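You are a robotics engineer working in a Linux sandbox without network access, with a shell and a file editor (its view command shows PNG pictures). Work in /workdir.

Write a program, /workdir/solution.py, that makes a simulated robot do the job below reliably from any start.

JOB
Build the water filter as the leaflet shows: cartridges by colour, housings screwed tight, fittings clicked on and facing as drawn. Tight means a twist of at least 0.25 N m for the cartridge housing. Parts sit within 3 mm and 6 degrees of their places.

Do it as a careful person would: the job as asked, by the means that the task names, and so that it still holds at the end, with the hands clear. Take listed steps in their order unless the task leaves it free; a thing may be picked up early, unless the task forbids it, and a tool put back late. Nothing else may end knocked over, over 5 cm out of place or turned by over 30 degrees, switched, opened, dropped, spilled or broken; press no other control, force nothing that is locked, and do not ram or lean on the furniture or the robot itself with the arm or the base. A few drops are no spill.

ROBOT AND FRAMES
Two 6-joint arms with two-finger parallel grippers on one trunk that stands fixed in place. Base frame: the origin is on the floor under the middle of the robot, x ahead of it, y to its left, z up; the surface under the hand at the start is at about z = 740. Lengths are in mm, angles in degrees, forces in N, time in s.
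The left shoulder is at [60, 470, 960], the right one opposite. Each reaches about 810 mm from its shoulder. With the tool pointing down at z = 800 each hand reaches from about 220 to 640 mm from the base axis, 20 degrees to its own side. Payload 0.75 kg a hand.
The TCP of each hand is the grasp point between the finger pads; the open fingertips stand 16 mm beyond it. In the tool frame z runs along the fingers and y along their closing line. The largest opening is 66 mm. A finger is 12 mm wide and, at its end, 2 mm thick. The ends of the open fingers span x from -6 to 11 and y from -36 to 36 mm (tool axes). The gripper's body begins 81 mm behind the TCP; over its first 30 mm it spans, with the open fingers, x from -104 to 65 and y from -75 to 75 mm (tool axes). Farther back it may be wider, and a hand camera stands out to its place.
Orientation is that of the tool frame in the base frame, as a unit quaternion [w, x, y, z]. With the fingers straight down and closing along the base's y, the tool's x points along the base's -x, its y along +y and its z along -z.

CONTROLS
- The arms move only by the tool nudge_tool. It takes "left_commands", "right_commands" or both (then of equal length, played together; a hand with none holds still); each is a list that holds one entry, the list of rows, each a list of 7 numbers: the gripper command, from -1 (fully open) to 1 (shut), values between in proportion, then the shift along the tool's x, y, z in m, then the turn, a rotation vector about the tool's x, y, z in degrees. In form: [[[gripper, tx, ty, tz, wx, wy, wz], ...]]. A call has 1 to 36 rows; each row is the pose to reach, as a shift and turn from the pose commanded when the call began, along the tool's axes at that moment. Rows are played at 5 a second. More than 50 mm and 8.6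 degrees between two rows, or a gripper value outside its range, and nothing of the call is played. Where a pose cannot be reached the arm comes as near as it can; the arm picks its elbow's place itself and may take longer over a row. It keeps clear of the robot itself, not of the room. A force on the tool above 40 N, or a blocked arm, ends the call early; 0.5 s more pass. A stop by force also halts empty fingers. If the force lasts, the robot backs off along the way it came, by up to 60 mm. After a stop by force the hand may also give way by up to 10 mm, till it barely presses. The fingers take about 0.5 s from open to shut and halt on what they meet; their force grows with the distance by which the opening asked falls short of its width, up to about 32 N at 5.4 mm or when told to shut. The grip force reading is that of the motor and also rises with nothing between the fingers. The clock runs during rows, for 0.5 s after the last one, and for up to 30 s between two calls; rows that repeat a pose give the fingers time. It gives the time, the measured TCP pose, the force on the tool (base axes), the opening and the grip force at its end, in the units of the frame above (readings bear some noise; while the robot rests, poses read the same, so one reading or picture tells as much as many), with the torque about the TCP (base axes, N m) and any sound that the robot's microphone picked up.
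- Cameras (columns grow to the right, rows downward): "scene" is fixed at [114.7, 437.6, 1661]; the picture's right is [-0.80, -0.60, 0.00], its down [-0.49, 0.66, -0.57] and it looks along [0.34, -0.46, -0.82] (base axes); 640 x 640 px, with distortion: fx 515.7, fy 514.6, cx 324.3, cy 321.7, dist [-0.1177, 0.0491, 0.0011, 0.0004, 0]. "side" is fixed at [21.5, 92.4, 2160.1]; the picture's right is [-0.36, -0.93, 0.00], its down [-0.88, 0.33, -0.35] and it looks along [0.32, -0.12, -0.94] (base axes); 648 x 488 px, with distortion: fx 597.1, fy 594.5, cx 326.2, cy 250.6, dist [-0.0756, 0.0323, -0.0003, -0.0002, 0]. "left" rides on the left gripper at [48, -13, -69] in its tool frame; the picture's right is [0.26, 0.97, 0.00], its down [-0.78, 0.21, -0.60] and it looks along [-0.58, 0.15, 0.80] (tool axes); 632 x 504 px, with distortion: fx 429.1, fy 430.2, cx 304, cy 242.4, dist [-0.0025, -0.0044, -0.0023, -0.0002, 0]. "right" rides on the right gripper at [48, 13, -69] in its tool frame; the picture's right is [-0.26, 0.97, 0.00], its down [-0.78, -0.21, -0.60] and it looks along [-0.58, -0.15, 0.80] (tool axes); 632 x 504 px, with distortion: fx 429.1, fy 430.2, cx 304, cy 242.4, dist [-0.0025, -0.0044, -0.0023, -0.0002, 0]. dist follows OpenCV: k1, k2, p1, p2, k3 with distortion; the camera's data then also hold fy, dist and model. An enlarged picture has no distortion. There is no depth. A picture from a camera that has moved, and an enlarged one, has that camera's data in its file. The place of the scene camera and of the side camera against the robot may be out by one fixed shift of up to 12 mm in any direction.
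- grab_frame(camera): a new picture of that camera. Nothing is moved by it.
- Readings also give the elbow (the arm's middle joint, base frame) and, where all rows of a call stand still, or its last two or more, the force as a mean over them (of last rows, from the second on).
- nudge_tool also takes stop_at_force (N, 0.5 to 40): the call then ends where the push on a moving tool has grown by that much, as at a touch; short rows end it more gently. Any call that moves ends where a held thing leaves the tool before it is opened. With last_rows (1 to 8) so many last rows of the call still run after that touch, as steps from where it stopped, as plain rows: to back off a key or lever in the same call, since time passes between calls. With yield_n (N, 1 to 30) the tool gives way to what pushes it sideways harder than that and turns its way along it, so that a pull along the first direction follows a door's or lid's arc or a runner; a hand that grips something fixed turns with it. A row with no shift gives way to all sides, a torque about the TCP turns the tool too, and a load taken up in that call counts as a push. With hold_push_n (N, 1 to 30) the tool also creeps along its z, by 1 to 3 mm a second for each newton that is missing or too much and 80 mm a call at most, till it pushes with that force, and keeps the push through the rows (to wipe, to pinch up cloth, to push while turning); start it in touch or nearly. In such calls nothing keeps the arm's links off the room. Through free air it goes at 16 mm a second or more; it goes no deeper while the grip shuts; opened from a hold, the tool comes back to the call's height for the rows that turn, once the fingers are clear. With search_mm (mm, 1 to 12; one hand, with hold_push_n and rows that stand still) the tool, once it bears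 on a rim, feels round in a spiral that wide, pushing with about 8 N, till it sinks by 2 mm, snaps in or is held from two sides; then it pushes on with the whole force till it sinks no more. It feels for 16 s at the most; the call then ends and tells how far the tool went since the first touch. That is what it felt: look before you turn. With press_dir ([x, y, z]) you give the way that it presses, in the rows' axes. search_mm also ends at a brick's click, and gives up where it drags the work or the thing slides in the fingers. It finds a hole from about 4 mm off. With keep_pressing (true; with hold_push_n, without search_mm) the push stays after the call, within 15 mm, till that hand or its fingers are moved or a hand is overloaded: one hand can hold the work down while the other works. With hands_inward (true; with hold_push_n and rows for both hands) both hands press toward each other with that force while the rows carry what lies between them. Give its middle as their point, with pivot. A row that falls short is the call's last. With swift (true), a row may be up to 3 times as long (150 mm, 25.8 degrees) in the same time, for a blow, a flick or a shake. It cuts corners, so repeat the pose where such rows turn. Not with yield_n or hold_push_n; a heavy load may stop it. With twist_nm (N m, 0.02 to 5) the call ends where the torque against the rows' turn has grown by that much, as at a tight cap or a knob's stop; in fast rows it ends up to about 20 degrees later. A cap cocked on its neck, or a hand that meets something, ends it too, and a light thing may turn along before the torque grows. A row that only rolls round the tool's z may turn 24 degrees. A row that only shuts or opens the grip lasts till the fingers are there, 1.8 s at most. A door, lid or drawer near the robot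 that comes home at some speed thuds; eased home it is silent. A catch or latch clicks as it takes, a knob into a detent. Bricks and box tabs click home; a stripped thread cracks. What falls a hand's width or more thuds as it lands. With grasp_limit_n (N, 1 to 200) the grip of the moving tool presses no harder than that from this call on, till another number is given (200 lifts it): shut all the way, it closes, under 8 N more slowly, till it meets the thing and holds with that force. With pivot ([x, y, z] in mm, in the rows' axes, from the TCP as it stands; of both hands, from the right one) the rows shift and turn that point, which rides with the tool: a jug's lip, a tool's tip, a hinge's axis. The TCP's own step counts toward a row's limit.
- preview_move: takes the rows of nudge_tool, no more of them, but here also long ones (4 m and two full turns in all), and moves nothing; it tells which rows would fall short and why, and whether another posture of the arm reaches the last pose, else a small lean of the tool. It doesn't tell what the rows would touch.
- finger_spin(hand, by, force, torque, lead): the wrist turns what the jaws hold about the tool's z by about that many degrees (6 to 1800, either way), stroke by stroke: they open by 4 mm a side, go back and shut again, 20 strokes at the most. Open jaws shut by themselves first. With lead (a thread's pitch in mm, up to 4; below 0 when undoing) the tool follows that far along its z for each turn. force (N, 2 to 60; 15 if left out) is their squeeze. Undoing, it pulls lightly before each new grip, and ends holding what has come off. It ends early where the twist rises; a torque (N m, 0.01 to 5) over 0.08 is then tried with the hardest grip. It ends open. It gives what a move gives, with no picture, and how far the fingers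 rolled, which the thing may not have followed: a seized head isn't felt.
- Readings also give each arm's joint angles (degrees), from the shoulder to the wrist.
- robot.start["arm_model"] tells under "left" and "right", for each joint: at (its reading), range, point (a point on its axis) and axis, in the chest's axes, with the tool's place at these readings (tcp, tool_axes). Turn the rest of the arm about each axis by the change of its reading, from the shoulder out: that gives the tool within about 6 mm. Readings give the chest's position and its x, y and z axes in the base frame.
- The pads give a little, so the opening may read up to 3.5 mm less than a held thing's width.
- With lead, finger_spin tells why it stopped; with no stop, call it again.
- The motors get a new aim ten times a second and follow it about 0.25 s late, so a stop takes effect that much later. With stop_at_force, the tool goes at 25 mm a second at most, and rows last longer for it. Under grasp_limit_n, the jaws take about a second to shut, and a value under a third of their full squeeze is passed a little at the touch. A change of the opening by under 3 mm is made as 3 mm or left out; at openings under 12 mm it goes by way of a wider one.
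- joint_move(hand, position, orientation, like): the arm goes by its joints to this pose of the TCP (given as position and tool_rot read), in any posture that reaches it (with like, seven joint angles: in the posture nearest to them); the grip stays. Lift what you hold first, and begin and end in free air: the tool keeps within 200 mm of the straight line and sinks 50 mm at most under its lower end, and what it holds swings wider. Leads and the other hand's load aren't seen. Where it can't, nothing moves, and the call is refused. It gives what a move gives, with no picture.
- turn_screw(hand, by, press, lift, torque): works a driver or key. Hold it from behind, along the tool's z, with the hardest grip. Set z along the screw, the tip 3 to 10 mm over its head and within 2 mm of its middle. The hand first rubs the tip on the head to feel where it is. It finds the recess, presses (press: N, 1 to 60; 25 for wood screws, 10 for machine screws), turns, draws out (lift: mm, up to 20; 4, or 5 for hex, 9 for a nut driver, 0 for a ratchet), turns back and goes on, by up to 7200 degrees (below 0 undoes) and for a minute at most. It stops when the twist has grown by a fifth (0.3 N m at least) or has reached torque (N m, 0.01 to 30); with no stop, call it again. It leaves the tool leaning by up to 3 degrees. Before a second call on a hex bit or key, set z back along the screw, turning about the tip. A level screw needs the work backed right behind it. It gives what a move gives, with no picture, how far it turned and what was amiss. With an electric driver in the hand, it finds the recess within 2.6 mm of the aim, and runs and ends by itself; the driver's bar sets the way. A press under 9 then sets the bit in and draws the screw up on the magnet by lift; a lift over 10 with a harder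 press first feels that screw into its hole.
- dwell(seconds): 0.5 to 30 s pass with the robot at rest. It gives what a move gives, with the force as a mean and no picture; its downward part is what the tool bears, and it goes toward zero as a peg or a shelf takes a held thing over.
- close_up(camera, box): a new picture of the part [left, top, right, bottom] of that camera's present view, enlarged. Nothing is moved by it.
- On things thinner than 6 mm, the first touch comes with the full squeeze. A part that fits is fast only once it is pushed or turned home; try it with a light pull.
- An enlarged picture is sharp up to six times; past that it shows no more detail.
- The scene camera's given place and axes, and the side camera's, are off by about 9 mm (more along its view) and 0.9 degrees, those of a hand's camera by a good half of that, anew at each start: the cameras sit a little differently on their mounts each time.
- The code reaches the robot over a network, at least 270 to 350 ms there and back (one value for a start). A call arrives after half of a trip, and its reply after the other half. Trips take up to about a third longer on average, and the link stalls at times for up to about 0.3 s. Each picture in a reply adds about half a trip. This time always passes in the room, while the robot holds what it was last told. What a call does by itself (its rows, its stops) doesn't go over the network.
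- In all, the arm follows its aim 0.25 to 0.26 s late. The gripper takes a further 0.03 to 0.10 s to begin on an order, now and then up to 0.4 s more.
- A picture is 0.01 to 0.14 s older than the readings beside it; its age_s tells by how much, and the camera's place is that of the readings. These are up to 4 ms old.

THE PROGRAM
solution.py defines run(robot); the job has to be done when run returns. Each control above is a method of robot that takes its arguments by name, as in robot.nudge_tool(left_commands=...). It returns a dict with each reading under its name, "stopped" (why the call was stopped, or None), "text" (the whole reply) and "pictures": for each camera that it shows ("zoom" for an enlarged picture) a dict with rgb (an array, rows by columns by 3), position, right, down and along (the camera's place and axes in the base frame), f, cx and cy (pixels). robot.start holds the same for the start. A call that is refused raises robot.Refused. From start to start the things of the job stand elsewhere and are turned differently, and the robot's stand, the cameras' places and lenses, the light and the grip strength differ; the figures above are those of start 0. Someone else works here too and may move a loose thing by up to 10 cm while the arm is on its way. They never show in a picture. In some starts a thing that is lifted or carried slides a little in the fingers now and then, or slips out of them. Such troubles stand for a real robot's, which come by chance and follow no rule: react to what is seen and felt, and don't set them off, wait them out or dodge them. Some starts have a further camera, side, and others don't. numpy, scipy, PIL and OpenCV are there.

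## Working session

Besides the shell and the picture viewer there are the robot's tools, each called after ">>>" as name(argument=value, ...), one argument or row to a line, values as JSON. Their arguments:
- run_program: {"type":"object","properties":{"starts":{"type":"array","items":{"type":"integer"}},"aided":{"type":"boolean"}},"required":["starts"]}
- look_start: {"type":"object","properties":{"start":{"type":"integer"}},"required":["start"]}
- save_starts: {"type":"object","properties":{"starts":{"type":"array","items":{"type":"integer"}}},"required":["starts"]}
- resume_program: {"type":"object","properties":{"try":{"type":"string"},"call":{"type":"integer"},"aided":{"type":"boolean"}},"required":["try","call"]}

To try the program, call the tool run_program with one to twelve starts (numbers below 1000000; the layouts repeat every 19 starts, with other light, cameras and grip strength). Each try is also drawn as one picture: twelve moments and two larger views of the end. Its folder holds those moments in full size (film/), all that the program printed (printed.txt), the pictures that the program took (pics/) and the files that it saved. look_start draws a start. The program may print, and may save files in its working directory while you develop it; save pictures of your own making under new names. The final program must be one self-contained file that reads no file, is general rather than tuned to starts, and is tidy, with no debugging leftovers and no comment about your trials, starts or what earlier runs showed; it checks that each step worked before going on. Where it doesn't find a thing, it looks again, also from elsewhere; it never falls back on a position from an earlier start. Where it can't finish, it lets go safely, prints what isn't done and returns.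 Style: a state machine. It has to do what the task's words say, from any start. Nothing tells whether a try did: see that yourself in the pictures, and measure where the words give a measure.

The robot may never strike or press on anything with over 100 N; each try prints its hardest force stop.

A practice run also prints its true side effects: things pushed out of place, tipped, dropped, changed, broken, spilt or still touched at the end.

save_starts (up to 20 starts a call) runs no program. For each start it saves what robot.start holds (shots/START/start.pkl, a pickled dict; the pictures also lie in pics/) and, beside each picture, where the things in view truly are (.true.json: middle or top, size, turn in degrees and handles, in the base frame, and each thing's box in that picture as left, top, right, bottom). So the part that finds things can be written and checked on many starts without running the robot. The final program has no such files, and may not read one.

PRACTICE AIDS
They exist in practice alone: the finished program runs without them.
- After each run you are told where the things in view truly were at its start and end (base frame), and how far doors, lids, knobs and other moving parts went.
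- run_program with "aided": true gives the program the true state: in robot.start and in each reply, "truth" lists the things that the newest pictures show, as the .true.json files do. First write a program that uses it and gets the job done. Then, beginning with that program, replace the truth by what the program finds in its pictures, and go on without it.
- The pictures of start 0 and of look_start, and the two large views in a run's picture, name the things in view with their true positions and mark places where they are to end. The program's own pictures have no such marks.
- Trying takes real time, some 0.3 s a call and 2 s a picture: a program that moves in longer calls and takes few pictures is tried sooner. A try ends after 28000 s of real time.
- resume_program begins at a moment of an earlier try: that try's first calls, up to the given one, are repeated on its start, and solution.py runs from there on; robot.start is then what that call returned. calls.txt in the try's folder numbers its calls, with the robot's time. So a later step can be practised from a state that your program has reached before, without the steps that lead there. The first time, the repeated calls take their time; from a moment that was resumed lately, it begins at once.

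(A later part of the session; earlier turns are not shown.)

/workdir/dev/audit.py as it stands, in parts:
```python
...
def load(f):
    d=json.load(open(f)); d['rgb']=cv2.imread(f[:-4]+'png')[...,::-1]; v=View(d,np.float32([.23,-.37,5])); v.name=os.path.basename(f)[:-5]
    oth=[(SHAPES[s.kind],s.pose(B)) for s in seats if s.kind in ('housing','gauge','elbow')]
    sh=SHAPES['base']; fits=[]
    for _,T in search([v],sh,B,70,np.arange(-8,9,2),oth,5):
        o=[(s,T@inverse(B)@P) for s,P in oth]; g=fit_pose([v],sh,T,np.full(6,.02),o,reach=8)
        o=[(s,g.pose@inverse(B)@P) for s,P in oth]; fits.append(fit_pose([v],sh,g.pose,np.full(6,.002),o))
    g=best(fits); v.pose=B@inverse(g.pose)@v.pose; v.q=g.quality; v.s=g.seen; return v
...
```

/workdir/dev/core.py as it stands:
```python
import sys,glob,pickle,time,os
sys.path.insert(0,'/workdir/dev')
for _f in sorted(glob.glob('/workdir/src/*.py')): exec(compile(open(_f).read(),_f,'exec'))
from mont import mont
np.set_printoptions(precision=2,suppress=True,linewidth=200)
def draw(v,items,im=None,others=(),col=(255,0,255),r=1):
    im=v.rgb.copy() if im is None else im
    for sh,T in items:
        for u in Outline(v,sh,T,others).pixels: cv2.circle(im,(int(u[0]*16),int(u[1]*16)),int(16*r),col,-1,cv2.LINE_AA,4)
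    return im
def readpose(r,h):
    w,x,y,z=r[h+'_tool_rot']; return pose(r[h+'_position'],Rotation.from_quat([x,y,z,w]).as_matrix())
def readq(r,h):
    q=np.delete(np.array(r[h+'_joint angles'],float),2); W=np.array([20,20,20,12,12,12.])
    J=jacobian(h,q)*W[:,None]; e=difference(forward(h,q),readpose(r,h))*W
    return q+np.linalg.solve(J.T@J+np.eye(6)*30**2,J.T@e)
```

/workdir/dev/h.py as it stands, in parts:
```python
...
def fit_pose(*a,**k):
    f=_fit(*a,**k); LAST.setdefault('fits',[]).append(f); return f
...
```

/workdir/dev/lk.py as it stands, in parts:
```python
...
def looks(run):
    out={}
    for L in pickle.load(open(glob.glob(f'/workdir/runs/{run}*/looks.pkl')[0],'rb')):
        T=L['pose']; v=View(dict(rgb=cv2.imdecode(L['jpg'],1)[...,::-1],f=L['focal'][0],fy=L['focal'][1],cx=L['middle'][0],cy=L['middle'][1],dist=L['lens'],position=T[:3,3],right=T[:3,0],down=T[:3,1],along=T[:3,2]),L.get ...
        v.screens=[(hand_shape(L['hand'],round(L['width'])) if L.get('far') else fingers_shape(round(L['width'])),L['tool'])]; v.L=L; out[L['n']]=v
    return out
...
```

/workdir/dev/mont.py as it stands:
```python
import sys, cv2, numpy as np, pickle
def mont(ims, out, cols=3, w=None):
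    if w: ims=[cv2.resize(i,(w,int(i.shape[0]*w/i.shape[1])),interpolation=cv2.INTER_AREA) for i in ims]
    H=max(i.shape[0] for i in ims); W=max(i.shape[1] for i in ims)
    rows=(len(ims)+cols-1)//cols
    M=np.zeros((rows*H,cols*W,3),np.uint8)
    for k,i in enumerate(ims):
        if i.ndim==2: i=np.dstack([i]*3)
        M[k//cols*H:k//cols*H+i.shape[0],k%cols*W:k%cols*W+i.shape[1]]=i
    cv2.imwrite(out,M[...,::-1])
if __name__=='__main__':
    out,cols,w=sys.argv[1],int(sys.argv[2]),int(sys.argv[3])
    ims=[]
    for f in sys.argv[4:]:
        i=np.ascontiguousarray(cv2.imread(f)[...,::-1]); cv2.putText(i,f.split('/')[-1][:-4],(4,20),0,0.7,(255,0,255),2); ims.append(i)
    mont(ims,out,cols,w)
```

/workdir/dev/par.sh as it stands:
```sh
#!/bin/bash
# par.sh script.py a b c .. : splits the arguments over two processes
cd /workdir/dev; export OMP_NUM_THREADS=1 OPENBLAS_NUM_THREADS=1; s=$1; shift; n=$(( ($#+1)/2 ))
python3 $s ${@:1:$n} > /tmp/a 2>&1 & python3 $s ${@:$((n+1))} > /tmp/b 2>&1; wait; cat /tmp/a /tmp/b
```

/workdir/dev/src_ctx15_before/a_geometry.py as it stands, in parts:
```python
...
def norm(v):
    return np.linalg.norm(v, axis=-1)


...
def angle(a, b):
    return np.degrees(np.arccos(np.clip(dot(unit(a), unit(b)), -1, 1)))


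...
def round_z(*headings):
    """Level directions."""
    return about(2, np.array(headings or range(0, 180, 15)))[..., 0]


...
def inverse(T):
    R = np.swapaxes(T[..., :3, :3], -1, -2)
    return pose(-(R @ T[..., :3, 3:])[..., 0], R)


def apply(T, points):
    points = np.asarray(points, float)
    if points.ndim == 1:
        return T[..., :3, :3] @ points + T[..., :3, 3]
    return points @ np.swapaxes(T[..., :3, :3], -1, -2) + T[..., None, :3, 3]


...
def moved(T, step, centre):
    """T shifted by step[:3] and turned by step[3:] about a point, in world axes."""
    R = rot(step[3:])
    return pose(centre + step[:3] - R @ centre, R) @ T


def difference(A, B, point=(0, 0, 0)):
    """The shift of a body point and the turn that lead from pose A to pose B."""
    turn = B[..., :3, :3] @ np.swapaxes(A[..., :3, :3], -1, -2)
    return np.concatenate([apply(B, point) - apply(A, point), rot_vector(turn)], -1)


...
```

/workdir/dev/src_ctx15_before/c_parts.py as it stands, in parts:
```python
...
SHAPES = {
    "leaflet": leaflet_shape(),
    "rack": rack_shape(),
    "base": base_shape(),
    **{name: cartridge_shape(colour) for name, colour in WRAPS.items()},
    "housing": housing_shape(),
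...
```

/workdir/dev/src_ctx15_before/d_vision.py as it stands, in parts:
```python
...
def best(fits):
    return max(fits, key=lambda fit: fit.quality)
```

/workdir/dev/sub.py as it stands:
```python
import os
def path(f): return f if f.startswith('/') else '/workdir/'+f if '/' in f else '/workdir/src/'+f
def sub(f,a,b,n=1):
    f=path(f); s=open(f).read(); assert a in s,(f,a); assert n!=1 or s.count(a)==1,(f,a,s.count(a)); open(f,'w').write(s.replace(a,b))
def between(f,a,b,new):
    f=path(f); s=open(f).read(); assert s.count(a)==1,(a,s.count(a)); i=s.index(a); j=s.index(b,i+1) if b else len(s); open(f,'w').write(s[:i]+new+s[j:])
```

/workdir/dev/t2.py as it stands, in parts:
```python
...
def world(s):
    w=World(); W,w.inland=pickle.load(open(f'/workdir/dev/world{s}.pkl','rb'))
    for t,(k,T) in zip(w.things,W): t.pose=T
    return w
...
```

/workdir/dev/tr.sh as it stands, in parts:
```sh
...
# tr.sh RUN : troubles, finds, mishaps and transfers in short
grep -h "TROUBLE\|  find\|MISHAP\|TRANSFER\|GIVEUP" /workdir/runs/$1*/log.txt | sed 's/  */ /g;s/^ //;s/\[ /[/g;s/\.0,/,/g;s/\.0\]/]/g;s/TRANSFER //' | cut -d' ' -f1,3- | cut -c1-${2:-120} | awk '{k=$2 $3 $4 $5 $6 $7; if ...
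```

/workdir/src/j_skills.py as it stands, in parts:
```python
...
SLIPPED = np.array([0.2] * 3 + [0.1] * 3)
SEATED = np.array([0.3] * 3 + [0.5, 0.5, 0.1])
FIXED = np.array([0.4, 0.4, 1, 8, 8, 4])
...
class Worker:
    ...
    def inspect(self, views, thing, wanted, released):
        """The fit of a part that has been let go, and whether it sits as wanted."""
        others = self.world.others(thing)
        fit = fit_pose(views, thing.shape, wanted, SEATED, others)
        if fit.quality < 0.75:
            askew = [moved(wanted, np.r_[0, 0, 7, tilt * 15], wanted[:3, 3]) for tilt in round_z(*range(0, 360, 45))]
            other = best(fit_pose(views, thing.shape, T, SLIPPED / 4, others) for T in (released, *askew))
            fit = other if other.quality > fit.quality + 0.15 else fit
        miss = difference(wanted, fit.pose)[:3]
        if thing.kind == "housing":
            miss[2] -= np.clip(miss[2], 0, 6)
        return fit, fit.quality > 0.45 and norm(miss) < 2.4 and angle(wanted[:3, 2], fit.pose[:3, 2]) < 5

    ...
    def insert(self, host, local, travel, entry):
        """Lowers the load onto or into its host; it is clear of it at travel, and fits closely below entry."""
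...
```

```bash
cd /workdir; echo '{"mishaps":12}' > dev/cfg.json; for s in 22 24; do sed -n '6,200p' runs/058_start$s/log.txt | sed 's/  */ /g' | cut -c1-140; echo; done; ls runs/058_start22/p0*.jpg runs/058_start24/p0*chk*.jpg | tr '\n' ' '; cat /tmp/dry1.txt
```

```text
 71 197 cpu survey 75
 72 202 jaws 30 -> 30.0 [-0.5 -0. -0.6]
 75 209 host base q0.87 s0.33 n1 [ 0. 0.3 -0.3 -0.1 0.3 -0. ]
 80 219 jaws 0 -> 12.5 [-0.9 -0.4 -0.6]
 90 236 jaws 30 -> 29.7 [0. 0.4 0. ]
 91 238 DRAWN left [-37.8 13.4 0. 0. -0. 0. ]
 91 238 72 [-329.6 426. 329.8] lean 17.0 [2.3 1.2 1.7]
 91 238 73 [ 1.8 -6.2 79.4] lean 30.0 [-7.5 5. 1.4]
 91 238 74 [ 0.5 -4.2 63.5] lean 30.0 [ 2.4 -0.6 1.9]
 91 238 76 [ 1.2 -3.1 54. ] lean 30.0 [ 1.9 -1. 2.2]
 91 238 77 [ 1.1 -2.9 51.6] lean 30.0 [-5.2 3.8 1.4]
 91 238 78 [ 2.1 -3.5 54.7] lean 30.0 [ 2.1 -0.4 2.6]
 91 238 79 [ 2.9 -2.7 50.5] lean 30.0 [ 0.9 -0.2 1.5]
 91 238 80 [ 2. -3.1 49.9] lean 30.0 [-0.6 2.1 8.6]
 91 238 81 [-2.1 -0.5 50.1] lean 30.0 [ 18.8 -11.4 -7.2]
 91 238 82 [-6.5 1.3 50.3] lean 30.0 [ 18.1 -10. -6.3]
 91 238 83 [-9.4 2.8 50.4] lean 30.0 [18. -9.1 -7.1]
 91 238 84 [-14.9 4.9 50.6] lean 31.0 [17.2 -6.2 -6.5]
 91 238 85 [-20. 6.9 50.5] lean 30.0 [16.8 -5.9 -6.6]
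 91 238 86 [-24.7 8.1 50.8] lean 30.0 [18.6 -6.4 -6.8]
 91 238 87 [-30.1 9.4 50.6] lean 30.0 [19.3 -6.4 -5.9]
 91 238 88 [-35.4 10.5 51. ] lean 30.0 [19.2 -4.4 -6.3]
 91 238 89 [-35.6 10.4 50.8] lean 30.0 [ 9.3 -7.6 -7. ]
 91 238 90 [-35.5 10.8 50.9] lean 30.0 [ 6.4 -3.1 -3.3]
 91 238 91 [-47.7 29.8 89.9] lean 30.0 [ 6.4 -4. -3.9]
 93 242 jaws 66.0 -> 65.7 [ 0.2 -0.4 2.1]
 97 254 locate q0.88 s1.40 [ 0.9 -0.6 0.3 -0.1 0.2 2. ] moved
 97 254 TRANSFER seal left from [568. 362. 766.] tilt 0 at 1 lean 25 w 6 -> SEAT [514. -17. 789.] tilt 0 lean 25 cost 1.7
 98 257 jaws 14 -> 13.5 [-1.6 -0.6 0.6]
 100 262 observe seal q0.84 s0.82 n1 [-0.2 -0.3 0.2 0. 0. -0. ]
 103 269 jaws 0 -> 5.9 [-0.5 0.9 -1.5]
 105 271 load seal q1.00 s0.55 [-1. 0.3 1.2 -0.3 -0.9 0.1] w 5.9
 107 277 load seal q1.00 s0.55 [-0. -0.1 -0.2 0.2 -0.2 0. ] w 6.3
 107 277 host base q0.87 s0.25 n1 [-0.3 0.8 -0.5 -0. 0.2 0.1]
 107 277 rel [-0.5 -2.3 25.7 0. -0.4 -0.2]
 108 279 bring [ 0. 0. 16.] miss [-0.4 -0.2 -1.2 0.2 0.1 -0.3] n 1
 109 279 load seal q1.00 s0.56 [ 0. -0. 0. 0. -0. 0.] w 6.3
 109 279 host base q0.90 s0.22 n1 [-0.1 0.4 -0.2 0.1 0.2 -0. ]
 109 279 rel [-0.5 0.2 14.5 0.2 0.1 -0.2]
 113 288 poised [ 0.4 -0. 2.3 -0. 0.3 0.1] 7 [ 0.2 -0.2 2.2]
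 114 290 jaws 14 -> 14.2 [ 0. -0. -0.]
 116 292 host base q0.90 s0.30 n1 [-0. 0.4 -0.7 -0.1 0.3 -0. ]
 116 292 check seal True q0.81 s0.42 [ 0.4 -0.5 0.8 -0.2 -0. 0. ]
 116 292 END seated 1 mishaps 0

 70 202 cpu survey 80
 72 209 jaws 30 -> 30.0 [-0. -0.1 -0.1]
 75 216 host base q0.92 s0.37 n1 [ 0.3 0.1 -0.3 -0.2 0.1 -0. ]
 84 235 jaws 0 -> 12.6 [-0.1 0.6 -0.4]
 93 250 jaws 30 -> 29.6 [-0.1 0.1 0.3]
 94 252 DRAWN right [-38.9 -7.5 0. 0. -0. -0. ]
 94 252 71 [-375. -301.8 327.6] lean 13.0 [-1.8 0.4 2.3]
 94 252 72 [-376. -303.9 331.6] lean 14.0 [-1.1 0.2 0.7]
 94 252 73 [ 1.4 -1.2 73.3] lean 20.0 [-8.5 -6.5 -0.4]
 94 252 74 [ 5.5 0.8 62.5] lean 20.0 [2.2 1.1 2. ]
 94 252 76 [ 4.6 1.5 53. ] lean 20.0 [1.8 1.3 2.4]
 94 252 77 [ 5.2 1.4 54. ] lean 20.0 [0.6 0.8 2.2]
 94 252 78 [ 5.9 -1.1 51.2] lean 20.0 [-0.4 0. 1.7]
 94 252 79 [ 4.5 0.2 50.1] lean 20.0 [-1.3 -1.9 2. ]
 94 252 80 [ 5.6 -0.9 54.8] lean 20.0 [1.1 1.5 2.5]
 94 252 81 [ 2.3 -0.8 50.5] lean 19.0 [-4.3 -4.4 0.5]
 94 252 82 [ 5. 0.6 53.4] lean 20.0 [2.1 1.1 2.5]
 94 252 83 [ 4.2 -0.5 48.4] lean 20.0 [-3.5 -1.6 2.3]
 94 252 84 [ 4.1 0.1 48. ] lean 20.0 [-0.8 0.7 3.9]
 94 252 85 [-1. -1.5 48.9] lean 20.0 [ 14.9 7.5 -11.3]
 94 252 86 [-5.2 -2.8 48.7] lean 21.0 [18.3 9.1 -7.4]
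 94 252 87 [-11. -3.9 48.8] lean 21.0 [17.8 8.8 -7.9]
 94 252 88 [-17. -5.2 49. ] lean 20.0 [19.2 7.8 -8.8]
 94 252 89 [-21.1 -5.8 49.2] lean 20.0 [18.3 7.1 -7.3]
 94 252 90 [-26. -6.4 49.4] lean 21.0 [18.5 6.8 -8. ]
 94 252 91 [-33.9 -7.1 49.5] lean 20.0 [18.2 6.5 -8. ]
 94 252 92 [-34.3 -7.3 49.4] lean 20.0 [ 2.5 1.7 -9.2]
 94 252 93 [-34.4 -7.2 49.7] lean 20.0 [ 0.6 -0.1 -2.6]
 94 252 94 [-48.4 -6.2 94.9] lean 20.0 [ 7.7 5.8 -2.1]
 96 256 jaws 66.0 -> 65.7 [0.5 0.4 1.4]
 99 264 locate q0.88 s1.49 [ 1.8 -0.7 0.3 0.2 -0.1 -0.1] moved
 99 264 cpu choose 7
 99 264 TRANSFER seal left from [595. 277. 767.] tilt 0 at 2 lean 15 w 6 -> table [400. -44. 743.] tilt 0 lean 15 cost 7.2
 101 281 jaws 14 -> 14.1 [-0. -0. -0.]
 103 288 observe seal q0.89 s0.78 n1 [ 0.6 0.3 -0.2 0.1 0.1 -0.1]
 106 295 jaws 0 -> 5.9 [ 1.4 -1.2 0.1]
 108 297 load seal q1.00 s0.51 [ 0.2 -1.9 0.2 0.3 -0.5 -0.5] w 5.9
 110 303 load seal q0.98 s0.51 [-0.1 0. 0. -0.1 -0. 0. ] w 5.9
 111 306 bring [0. 0. 6.] miss [-0.3 0.2 -1.6 0.2 0.2 0.1] n 1
 112 307 lower -3.0 F0.0 [ 1.9 -2.4 2.4 -0.5 -0.8 -0.3] F [ 2.2 -6.9 9.8] w 5.7
 114 310 jaws 14 -> 13.7 [ 0.1 0.3 -0. ]
 116 313 observe seal q0.90 s0.91 n1 [ 2. -2.7 0.2 0.1 0.1 0. ]
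 116 313 TRANSFER seal right from [402. -46. 743.] tilt 0 at 4 lean 15 w 6 -> SEAT [543. -92. 789.] tilt 0 lean 15 cost 3.3
 119 329 jaws 14 -> 13.9 [-0.1 0. -0. ]
 121 336 observe seal q0.89 s0.81 n1 [ 0.7 0.7 1.4 -0.1 0. 0.1]
 124 343 jaws 0 -> 5.5 [2.4 1.3 0.2]
 126 345 load seal q0.78 s0.57 [ 2.6 1.1 0.6 -0.4 -0. 0.8] w 5.7
 129 357 load seal q0.97 s0.58 [-0.1 0.1 -2.1 0.9 1.2 -0. ] w 5.7
 129 357 host base q0.84 s0.18 n1 [ 0.1 0.9 0.7 -0.1 0. -0.1]
 129 357 rel [-2. -0.8 22.8 1.1 1. 0.2]
 130 359 bring [ 0. 0. 16.] miss [ 0.8 -0.4 -0.6 -0.1 0.1 -0.2] n 1
 131 359 load seal q0.99 s0.58 [0. 0. 0. 0. 0. 0.] w 5.7
 131 359 host base q0.82 s0.17 n1 [ 0.6 1.2 0.6 -0.1 -0.1 -0.1]
 131 359 rel [ 0.3 -0.5 15.4 -0.1 0.2 -0.1]
 136 370 poised [ 1.3 1.5 -4.2 -0. -0.3 -0.1] 8 [-2.4 -1.9 4.1]
 137 372 jaws 14 -> 13.7 [-0.3 -0.3 0.1]
 139 374 host base q0.90 s0.28 n1 [ 0.3 1.2 1. -0.1 0.1 -0.1]
 139 374 check seal True q0.81 s0.43 [ 0.1 -0.2 1.4 0. 0.3 -0. ]
 139 374 END seated 1 mishaps 0

runs/058_start22/p0071scene.jpg runs/058_start22/p0100obs_seal.jpg runs/058_start22/p0105look_seal.jpg runs/058_start22/p0107look_seal.jpg runs/058_start22/p0109look_seal.jpg runs/058_start22/p0116chk_seal.jpg runs/058_start24/p0139chk_seal.jpg 15 17 ok 27 seal>6 fauc>13 resi>3 plug>5 stroke10 hous>6 stroke10 fauc>7 elbo>6 gaug>7 (122s)
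4 13 ok 22 DRAW stroke10 hous>9 gaug>7 fauc>10 (182s)
29 17 ok 24 DRAW seal>7 gaug>11 resi>4 plug>6 stroke10 stroke10 elbo>8 (59s)
67 14 ok 23 DRAW elbo>17 hous>7 elbo>8 gaug>8 (74s)
```

```bash
cd /workdir; ls runs/058_start22/pics | tail -3; ls runs/058_start24/pics | tail -2; python3 dev/mont.py v/a.png 2 760 runs/058_start22/p0116chk_seal.jpg runs/058_start24/p0139chk_seal.jpg $(ls runs/058_start21/p*chk_seal.jpg | tail -1) $(ls runs/058_start27/p*chk_seal.jpg | tail -1); grep -h "check seal" runs/058_start2[17]/log.txt; grep -h "check seal True" runs/05[2-7]*/log.txt | awk '{print $6}' | sort | uniq -c | tr '\n' ' '
```

```text
137_left.png
144_left.json
144_left.png
171_right.json
171_right.png
 113   294   check seal True q1.00 s0.33 [-0.1 -0.2  0.2  0.  -0.   0. ]
 118   307   check seal False q1.00 s0.39 [-0.2  0.3  6.9  8.1  6.3  0.7]
 131   338   check seal True q1.00 s0.35 [-0.6 -0.5  0.2 -0.4  0.3  0. ]
      1 q0.78       1 q0.87       1 q0.93       1 q0.97       4 q0.98       2 q0.99      67 q1.00 
```

View /workdir/v/a.png

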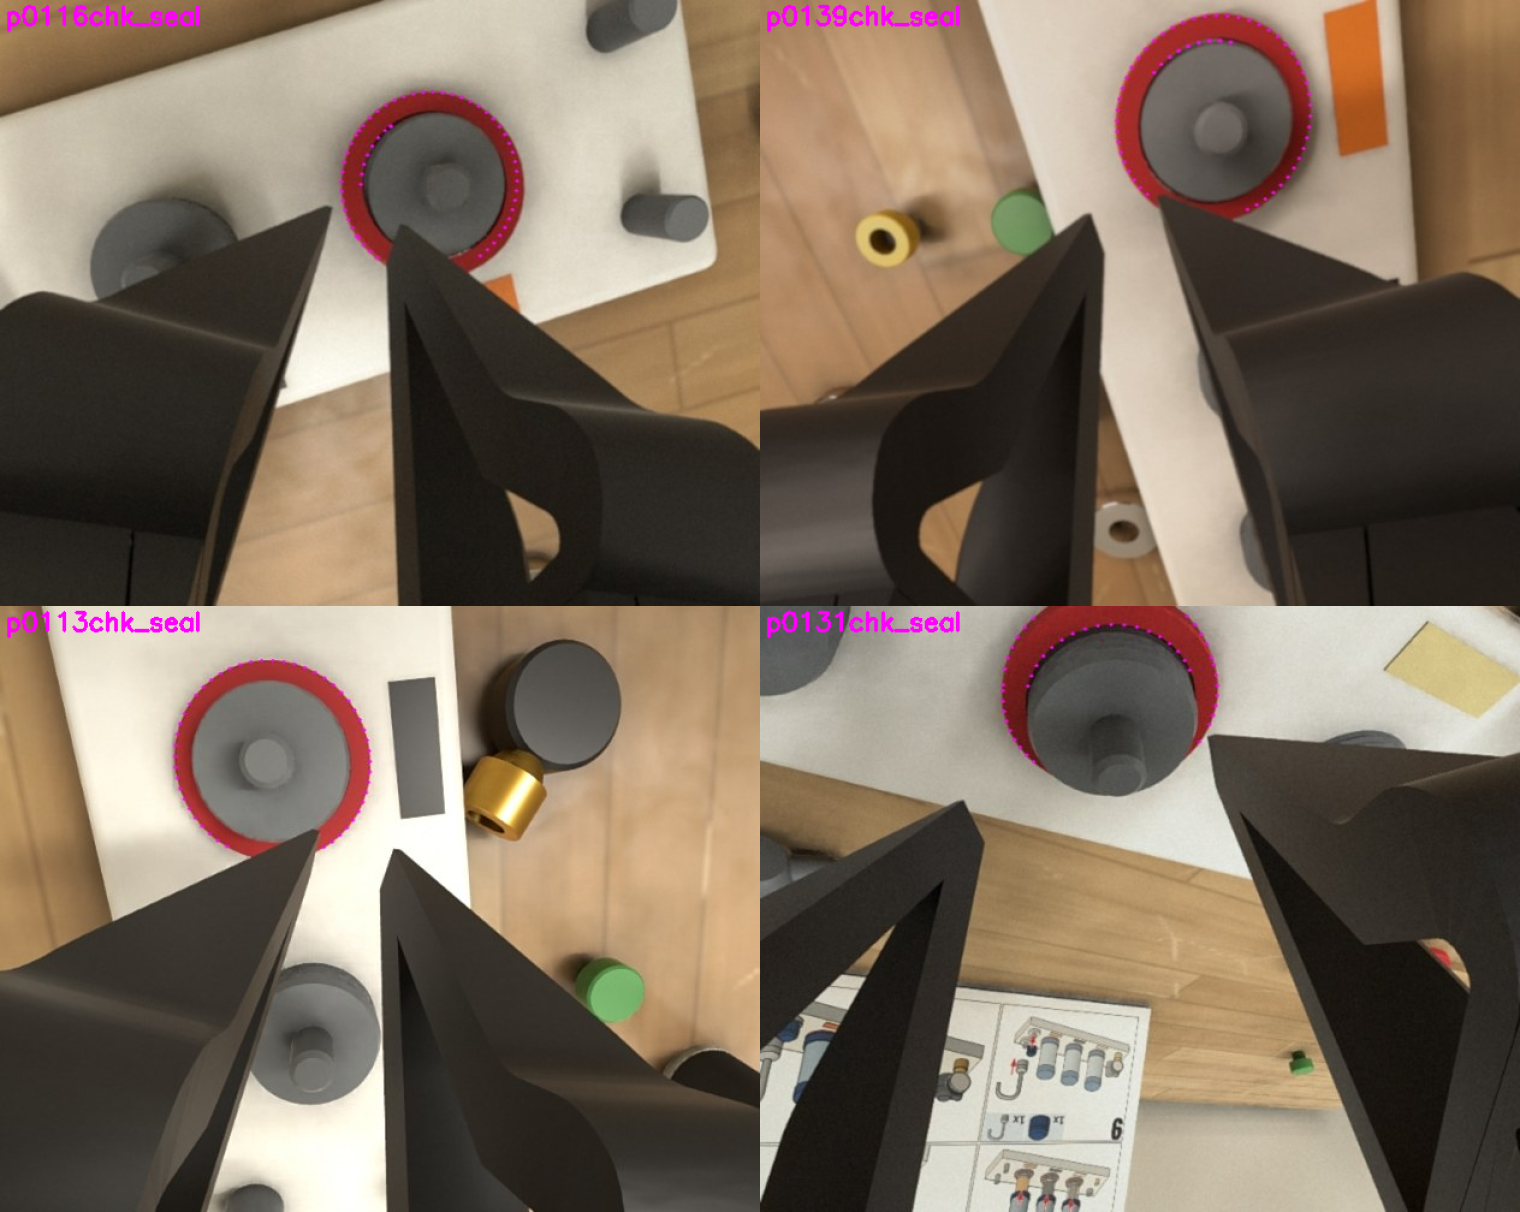

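```bash
cd /workdir; for k in seal sediment carbon resin plug strainer collar housing; do echo -n "$k: "; grep -h "check $k True" runs/04[5-9]*/log.txt runs/05[0-7]*/log.txt | awk '{print substr($6,2,3)}' | sort | uniq -c | awk '{printf "%s:%s ",$2,$1}'; echo; done; grep "check seal True" runs/04[5-9]*/log.txt runs/05[0-8]*/log.txt | grep -v "q1.00\|q0.9[6-9]" | sed 's/  */ /g'; cd dev; cat > t70.py <<'EOF'
"""t70.py : all single-view seal checks: seated fit against the askew ones"""
from lk import *
import re
for f in sys.argv[1:]:
    run=f.split('/')[-2]; V=None
    for line in open(f):
        m=re.match(r'\s*(\d+)\s+\d+\s+check seal (\w+) q(\S+) s(\S+)',line)
        if m and (m[2]=='True' or float(m[3])>.85) and float(m[4])<0.75:
            V=V or looks(run); v=V[int(m[1])]; th=v.L['things']; sh=SHAPES['seal']; B=th[0][1]
            k=min((i for i,(kind,P) in enumerate(th) if kind=='seal' and P is not None),key=lambda i:norm(th[i][1][:3,3]-apply(v.L['tool'],[0,0,60])))
            oth=[(SHAPES[kind],P) for i,(kind,P) in enumerate(th) if P is not None and i!=k]
            H=fit_pose([v],SHAPES['base'],B,FIXED,oth[1:],reach=5).pose; W=H@inverse(B)@th[k][1]
            a=fit_pose([v],sh,W,SEATED,oth); o=best(fit_pose([v],sh,moved(W,np.r_[0,0,7,t*15],W[:3,3]),SLIPPED/4,oth) for t in round_z(*range(0,360,45)))
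            if m[2]=='False' or a.quality<.99 or o.quality>.95: print(run,m[1],m[2],f'view {angle(v.eye-W[:3,3],Z):.0f} seated {a.quality:.2f} askew {o.quality:.2f}',difference(W,o.pose).round(1),flush=True)
EOF
timeout 500 ./par.sh t70.py ../runs/05[2-8]*/log.txt
```

```text
seal: 0.7:1 0.8:1 0.9:12 1.0:116 
sediment: 0.5:1 0.6:1 0.7:3 0.8:23 0.9:19 
carbon: 0.5:4 0.6:5 0.7:15 0.8:13 0.9:9 
resin: 0.5:1 0.6:13 0.7:18 0.8:10 0.9:2 
plug: 0.7:1 0.8:44 0.9:85 1.0:1 
strainer: 0.9:33 1.0:8 
collar: 0.6:1 0.7:9 0.8:47 0.9:28 1.0:1 
housing: 
runs/053_start88/log.txt: 182 459 check seal True q0.87 s0.26 [-0.4 -0.4 -0.1 0.1 0.1 0. ]
runs/054_start93/log.txt: 101 258 check seal True q0.93 s0.42 [ 0.5 0.2 0.2 0.4 0.2 -0. ]
runs/054_start95/log.txt: 129 312 check seal True q0.78 s0.34 [ 1.5 0.2 0.5 -0.3 -0.3 -0. ]
runs/058_start22/log.txt: 116 292 check seal True q0.81 s0.42 [ 0.4 -0.5 0.8 -0.2 -0. 0. ]
runs/058_start24/log.txt: 139 374 check seal True q0.81 s0.43 [ 0.1 -0.2 1.4 0. 0.3 -0. ]
053_start81 115 True view 15 seated 1.00 askew 1.00 [-0.4 -0.2  1.  -1.1  1.   0.2]
053_start81 157 False view 16 seated 0.30 askew 1.00 [ -0.3  -0.1   8.9  -0.2 -18.4  -1.7]
053_start81 171 False view 4 seated 0.69 askew 1.00 [-0.1  0.2  6.5 12.2 -2.   1.5]
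053_start81 181 True view 12 seated 1.00 askew 1.00 [ -0.8   0.1  -0.    0.5 -21.2   0.1]
053_start81 220 True view 19 seated 1.00 askew 1.00 [ 0.1 -0.7  0.4  1.2  0.8  0.1]
053_start82 89 True view 15 seated 1.00 askew 1.00 [ 0.4  0.2  0.3  1.5  1.7 -0.2]
053_start82 108 False view 19 seated 0.57 askew 0.97 [ -0.5   0.1   9.4   2.  -19.6   0.3]
053_start82 118 True view 29 seated 0.98 askew 1.00 [-0.5  0.   0.1 -1.3  1.   0.2]
053_start82 153 True view 23 seated 1.00 askew 1.00 [-0.4 -0.   0.2 -2.2  0.4 -0.1]
053_start83 89 False view 19 seated 0.42 askew 1.00 [-0.1  0.1  8.6  4.8 12.9  1.7]
053_start83 101 True view 28 seated 1.00 askew 1.00 [ 0.2  0.9 -0.3  0.8 -1.1 -0. ]
053_start83 142 True view 6 seated 1.00 askew 1.00 [ -0.4  -0.2   1.1   0.8 -13.1   0.1]
053_start83 180 False view 6 seated 0.70 askew 1.00 [ 0.2 -0.   8.1 -4.2 14.1  1.9]
053_start83 189 True view 20 seated 1.00 askew 1.00 [ 0.5 -0.1  0.8 -1.8 -0.5 -0.2]
053_start84 91 True view 5 seated 1.00 askew 1.00 [-0.1 -0.1  4.3 -7.4  9.7 -0.1]
053_start84 107 True view 12 seated 1.00 askew 1.00 [-0.6  0.2  0.4 -2.7 -3.3 -0.3]
053_start84 127 False view 20 seated 0.27 askew 1.00 [ 0.2 -0.4  8.8 17.7  4.6  0.6]
053_start84 137 True view 30 seated 1.00 askew 1.00 [-0.7  0.4  0.5 -0.3  0.1 -0.1]
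053_start85 88 False view 6 seated 0.57 askew 1.00 [-0.1  0.5  9.2 -7.4 -7.2  1. ]
053_start85 98 True view 11 seated 1.00 askew 1.00 [ -1.    0.5   0.6  -8.5 -17.7  -1.1]
053_start85 119 True view 18 seated 1.00 askew 1.00 [-0.1 -0.4  0.7  0.2  1.1 -0. ]
053_start85 159 True view 10 seated 1.00 askew 1.00 [ 0.3 -0.5  1.9  4.5  1.4  0.2]
053_start86 91 False view 5 seated 0.77 askew 1.00 [-0.   0.   8.6  7.5 12.2  0.4]
053_start86 101 True view 6 seated 1.00 askew 1.00 [-0.1 -0.7  0.5  4.2  7.7 -0.6]
053_start86 130 False view 21 seated 0.36 askew 1.00 [ 0.  -0.4  8.4 15.3  4.8  1.8]
053_start86 140 True view 26 seated 1.00 askew 1.00 [ 0.  -0.1  0.9 -0.5  1.  -0.2]
053_start86 188 False view 21 seated 0.69 askew 1.00 [  0.1   0.1   8.5  -6.1 -12.6  -1.7]
053_start86 197 True view 17 seated 1.00 askew 1.00 [ 0.1 -0.5  0.9  0.1  1.1  0.1]
053_start87 88 True view 7 seated 1.00 askew 1.00 [  0.3   0.    0.7  -7.1 -13.6   0.6]
053_start87 106 True view 13 seated 1.00 askew 1.00 [-0.7  0.1  0.3 -2.3 -2.3 -0.3]
053_start87 123 False view 17 seated 0.50 askew 1.00 [ 0.3  0.3  9.8  2.4 17.4 -0.3]
053_start87 135 True view 9 seated 1.00 askew 1.00 [-0.2 -0.7  0.2  1.5  1.9  0. ]
053_start88 94 False view 16 seated 0.36 askew 0.97 [ -0.5   0.3   9.7  -3.2 -19.5  -0.4]
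053_start88 107 True view 4 seated 1.00 askew 1.00 [ 0.4 -0.4  1.1  9.1 -2.2  0.7]
053_start88 145 True view 9 seated 1.00 askew 1.00 [  0.3  -0.3   0.2 -17.1  -2.8   0.4]
053_start88 182 True view 9 seated 0.89 askew 1.00 [  0.6  -0.3   7.6 -16.5   3.4  -0.5]
054_start89 115 True view 12 seated 1.00 askew 1.00 [ 0.2  0.   0.2 -0.9  0.   0. ]
054_start89 136 True view 15 seated 1.00 askew 1.00 [ 0.3  0.5  0.3 -0.3 -0.8  0.1]
054_start89 157 False view 17 seated 0.61 askew 1.00 [ 0.1 -0.2  8.2 14.6  6.2 -1.9]
054_start89 167 True view 17 seated 1.00 askew 1.00 [ 0.2 -0.5  1.1  0.1  1.3  0.1]
054_start90 91 True view 9 seated 1.00 askew 1.00 [-0.3 -0.8  1.2  6.6  0.2 -0. ]
054_start90 110 False view 14 seated 0.72 askew 1.00 [-0.1 -0.2  7.9  0.2 14.2 -1.3]
054_start90 121 True view 5 seated 1.00 askew 1.00 [-0.  -0.2  1.6 -3.2 -3.6  0. ]
054_start90 140 True view 19 seated 1.00 askew 1.00 [ 0.2  0.2  1.3 -0.3 -2.9 -0.1]
054_start91 90 False view 22 seated 0.28 askew 1.00 [ -0.3   0.6   9.8 -13.9  -4.9   1.8]
054_start91 100 False view 8 seated 1.00 askew 1.00 [ -0.   -0.1   8.4   3.  -15.    0.4]
054_start91 109 False view 17 seated 0.60 askew 1.00 [  0.3  -0.2   6.5   2.  -10.2  -1.3]
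054_start91 120 True view 9 seated 1.00 askew 1.00 [-0.3 -0.6  1.2 -1.7 -1.  -0.1]
054_start91 158 True view 20 seated 1.00 askew 1.00 [-0.3 -0.1  0.1  0.6  0.1  0.1]
054_start91 195 True view 16 seated 1.00 askew 1.00 [-0.5 -0.1 -0.1  0.2 -0.1  0. ]
Traceback (most recent call last):
  File "/workdir/dev/t70.py", line 9, in <module>
    V=V or looks(run); v=V[int(m[1])]; th=v.L['things']; sh=SHAPES['seal']; B=th[0][1]
           ~~~~~^^^^^
  File "/workdir/dev/lk.py", line 4, in looks
    for L in pickle.load(open(glob.glob(f'/workdir/runs/{run}*/looks.pkl')[0],'rb')):
                              ~~~~~~~~~~~~~~~~~~~~~~~~~~~~~~~~~~~~~~~~~~~~^^^
IndexError: list index out of range
054_start93 88 False view 7 seated 0.52 askew 1.00 [ 0.2 -0.2  8.  13.6 -5.6  0.7]
054_start93 101 True view 13 seated 0.90 askew 1.00 [0.3 0.3 0.9 4.4 5.  0.1]
054_start93 120 False view 20 seated 0.44 askew 1.00 [ -1.4  -0.8  10.3   8.6 -20.    1.1]
054_start93 132 True view 22 seated 0.99 askew 0.99 [-0.3  0.4  0.3  0.3 -0.1 -0. ]
054_start93 166 True view 9 seated 1.00 askew 1.00 [ -0.1   0.7   0.8 -16.9  -1.8   0.2]
054_start94 89 True view 4 seated 1.00 askew 1.00 [-0.6 -0.2  3.2 -5.5  7.6 -0.2]
054_start94 106 False view 14 seated 0.49 askew 1.00 [ -0.   -0.4   9.2  14.9 -10.2   0.4]
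054_start94 116 True view 19 seated 0.98 askew 1.00 [-0.   0.1  0.5  1.4 -0.5  0.1]
054_start94 133 True view 20 seated 1.00 askew 1.00 [-0.5  0.4  0.6  1.8  0.3  0.1]
054_start95 95 False view 12 seated 0.70 askew 1.00 [ -0.2  -0.    7.2 -16.    0.2  -0. ]
054_start95 105 True view 14 seated 1.00 askew 1.00 [-0.4 -0.1  0.4  1.2 -0.1  0.1]
054_start95 129 True view 22 seated 0.69 askew 0.90 [  0.8   2.   11.  -12.3   4.9   0.7]
054_start95 164 True view 20 seated 1.00 askew 1.00 [-0.6  0.   0.7 -0.4  0.8 -0.1]
054_start96 87 False view 6 seated 0.69 askew 1.00 [ 0.1 -0.1  8.5 12.5 -6.  -0.8]
054_start96 96 True view 46 seated 1.00 askew 1.00 [ 0.2 -0.3  0.2  0.1  0.6 -0.1]
054_start96 142 False view 18 seated 0.33 askew 1.00 [  0.2  -0.1   7.8 -16.5  -9.    1.2]
054_start96 152 True view 17 seated 1.00 askew 1.00 [ 0.3  0.2  1.1 -1.3  1.4 -0.1]
054_start96 187 True view 18 seated 0.98 askew 1.00 [0.2 0.4 0.3 0.2 0.2 0.1]
054_start97 89 False view 7 seated 0.57 askew 1.00 [ 0.2 -0.1  8.3 -1.3 15.1  0.2]
054_start97 101 True view 20 seated 1.00 askew 1.00 [-0.1  0.6  0.8  1.2  0.5 -0.1]
054_start97 117 True view 22 seated 1.00 askew 1.00 [ 0.3 -0.2  0.8  1.7  1.   0.1]
054_start97 138 True view 6 seated 1.00 askew 1.00 [ 0.6 -0.3  3.8 -6.9  7.6 -0.1]
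054_start98 88 True view 18 seated 1.00 askew 1.00 [-0.6  0.4  1.1  2.4  0.1  0.3]
054_start98 107 True view 11 seated 0.98 askew 1.00 [  0.6   0.4   1.1 -18.8   3.9  -0.5]
054_start98 129 True view 15 seated 0.97 askew 1.00 [-0.2  0.6  0.4  3.3 -3.   0.4]
054_start99 89 False view 23 seated 0.56 askew 1.00 [ -0.7   0.3   9.8  -6.6 -17.6  -0.9]
054_start99 100 True view 29 seated 1.00 askew 1.00 [ 0.2  0.4  0.1 -1.2  1.4  0.2]
054_start99 137 False view 20 seated 0.56 askew 0.98 [ -0.5  -0.3   6.7 -12.3   6.8   0.5]
054_start99 149 True view 20 seated 1.00 askew 1.00 [-0.2 -0.6  0.4 -5.  -1.9  0.2]
054_start99 186 True view 20 seated 1.00 askew 1.00 [ 0.4 -0.  -0.  -0.2 -2.2  0. ]
056_start108 89 False view 6 seated 0.76 askew 1.00 [ 0.2 -0.2  7.5 12.1 -2.1 -1.3]
056_start108 101 True view 21 seated 1.00 askew 1.00 [ 0.9 -0.3 -0.4 -0.9 -0.9  0. ]
056_start108 122 True view 15 seated 1.00 askew 1.00 [ 0.   0.1  1.4  1.5  2.4 -0.2]
056_start108 139 False view 16 seated 0.51 askew 1.00 [  0.4  -0.1   7.4  -9.5 -10.8   0.1]
056_start108 153 True view 17 seated 1.00 askew 1.00 [ 0.3  0.3  0.8 -1.3 -0.1 -0.1]
056_start109 146 False view 4 seated 0.73 askew 1.00 [-0.   0.1  7.  10.1 -4.7  1.3]
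056_start109 157 True view 20 seated 1.00 askew 1.00 [ 0.1  0.5  0.5  0.7 -0.7  0.1]
056_start109 174 False view 32 seated 0.21 askew 0.99 [ 0.7 -0.4  8.3  9.4 14.2  0.4]
056_start109 183 True view 13 seated 1.00 askew 1.00 [ 0.  -0.3  1.   1.7 -1.7 -0. ]
056_start109 205 True view 23 seated 1.00 askew 1.00 [ 0.4 -0.1  0.4  0.3 -0.  -0. ]
056_start110 89 False view 23 seated 0.31 askew 1.00 [ -0.6   0.6  10.  -13.3 -13.9   0.1]
056_start110 99 True view 46 seated 1.00 askew 1.00 [ 0.2  0.3 -0.  -0.4  0.8  0.1]
056_start110 137 True view 11 seated 1.00 askew 1.00 [-0.2 -0.9  0.3  4.8 -1.3 -0.1]
056_start110 174 False view 17 seated 0.50 askew 0.96 [ -0.1  -0.1   8.1  -7.  -14.5   0.7]
056_start110 184 True view 19 seated 1.00 askew 1.00 [-0.3 -0.3  0.4  1.1 -1.3  0. ]
056_start111 86 False view 6 seated 0.61 askew 1.00 [ 0.4 -0.3  8.2  4.6 17.4  2.3]
056_start111 95 True view 12 seated 1.00 askew 1.00 [-0.3 -0.   1.1  0.4 -1.2  0. ]
056_start111 112 False view 18 seated 0.49 askew 1.00 [ 0.1 -0.   9.4  2.9 14.8  1.1]
056_start111 122 True view 28 seated 1.00 askew 1.00 [-0.5  0.1 -0.2 -1.2  0.2 -0.1]
056_start111 156 True view 21 seated 1.00 askew 1.00 [ 0.5 -0.2  0.1 -0.2 -0.  -0.1]
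056_start112 91 True view 14 seated 1.00 askew 1.00 [ 0.3  0.2  2.   4.5  1.1 -0.2]
056_start112 113 True view 18 seated 1.00 askew 1.00 [-0.2  0.2  0.8  1.9 -0.   0.2]
056_start112 147 True view 13 seated 1.00 askew 1.00 [-0.2 -0.1  1.7  2.9  3.3  0.1]
056_start113 91 True view 32 seated 1.00 askew 1.00 [-0.1  0.2  0.4  1.   0.5  0.2]
056_start113 111 True view 13 seated 1.00 askew 1.00 [ -0.6  -0.1   0.7 -15.2 -13.8  -0.1]
056_start113 128 True view 22 seated 0.98 askew 1.00 [ 0.4  0.6  0.8 -0.1 -1.3  0. ]
056_start114 147 True view 4 seated 1.00 askew 1.00 [ 0.   0.1  1.1  5.8  2.3 -0.3]
056_start114 171 False view 17 seated 0.31 askew 1.00 [ 0.2 -0.8  9.1 18.8  6.2  2.2]
056_start114 186 True view 18 seated 1.00 askew 1.00 [ 0.   0.5  1.1 -0.6 -0.9  0.1]
056_start114 230 False view 17 seated 0.47 askew 0.94 [ -0.2  -0.2   8.3  14.4 -11.2   0.3]
056_start114 239 True view 18 seated 1.00 askew 1.00 [-0.8 -0.   0.8  0.3  1.2  0.1]
058_start21 113 True view 4 seated 1.00 askew 1.00 [-0.2 -0.1  1.3 -7.1 -8.1  0.1]
058_start22 116 True view 12 seated 0.83 askew 1.00 [-0.1 -0.1  6.9  3.1 11.8 -1.5]
058_start24 139 True view 7 seated 0.76 askew 0.98 [-0.2 -0.2  6.7  2.5 10.9  0.9]
058_start27 118 False view 15 seated 0.69 askew 1.00 [-0.   0.1  6.8 -4.6  6.2 -0.8]
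058_start27 131 True view 35 seated 1.00 askew 1.00 [-0.9 -0.6  0.6 -1.   0.5 -0.1]
```

```bash
cd /workdir; python3 - <<'EOF'
import sys,json,glob; sys.path.insert(0,'/workdir/dev')
from sub import sub
S='/workdir/src/j_skills.py'
sub(S,'''        """The fit of a part that has been let go, and whether it sits as wanted."""
        others = self.world.others(thing)
        fit = fit_pose(views, thing.shape, wanted, SEATED, others)
        if fit.quality < 0.75:
''','''        """The fit of a part that has been let go, and whether it sits as wanted. From above, a seal that has
        wedged halfway down its boss looks nearly right."""
        others = self.world.others(thing)
        sure, lead = (0.95, 0.04) if thing.kind == "seal" else (0.75, 0.15)
        fit = fit_pose(views, thing.shape, wanted, SEATED, others)
        if fit.quality < sure:
''')
sub(S,'''            fit = other if other.quality > fit.quality + 0.15 else fit
        miss = difference(wanted''','''            fit = other if other.quality > fit.quality + lead else fit
        miss = difference(wanted''')
t=json.load(open(glob.glob('/workdir/shots/0/pics/*right.true.json')[0])); print(json.dumps(t)[:900])
t=json.load(open(glob.glob('/workdir/shots/0/pics/*scene.true.json')[0])); t=t if isinstance(t,list) else t.get('things',t); print(sorted({x['name'] for x in t}))
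EOF
cat /tmp/dry1.txt
```

```text
{"time_s": 0.0, "things": [{"name": "water filter base", "centre": [476.0, -105.0, 770.0], "size": [360.0, 116.0, 61.0], "yaw": -91.0, "tilt": 0, "foot_top_z": [740.0, 801.0], "box": [178, 27, 635, 248]}, {"name": "housing seal", "centre": [561.0, 290.0, 766.0], "size": [56.0, 56.0, 5.0], "yaw": -90.0, "tilt": 0, "foot_top_z": [764.0, 769.0]}, {"name": "sediment cartridge", "centre": [367.0, -6.0, 782.0], "size": [36.0, 36.0, 85.0], "yaw": -4.0, "tilt": 0, "foot_top_z": [740.0, 825.0], "box": [597, -24, 635, -17]}, {"name": "cartridge plug", "centre": [367.0, 388.0, 750.0], "size": [23.0, 23.0, 20.0], "yaw": 34.0, "tilt": 0, "foot_top_z": [740.0, 760.0]}, {"name": "housing seal", "centre": [561.0, 222.0, 766.0], "size": [56.0, 56.0, 5.0], "yaw": -90.0, "tilt": 0, "foot_top_z": [764.0, 769.0]}, {"name": "carbon cartridge", "centre": [280.0, -57.0, 782.0], "size": [36.0, 36.0, 85.0], "yaw"
['carbon cartridge', 'cartridge housing', 'cartridge plug', 'chrome collar', 'housing seal', 'inlet strainer', 'resin cartridge', 'sediment cartridge', 'water filter base']
15 17 ok 27 seal>6 fauc>13 resi>3 plug>5 stroke10 hous>6 stroke10 fauc>7 elbo>6 gaug>7 (122s)
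4 13 ok 22 DRAW stroke10 hous>9 gaug>7 fauc>10 (182s)
29 17 ok 24 DRAW seal>7 gaug>11 resi>4 plug>6 stroke10 stroke10 elbo>8 (59s)
67 14 ok 23 DRAW elbo>17 hous>7 elbo>8 gaug>8 (74s)
```

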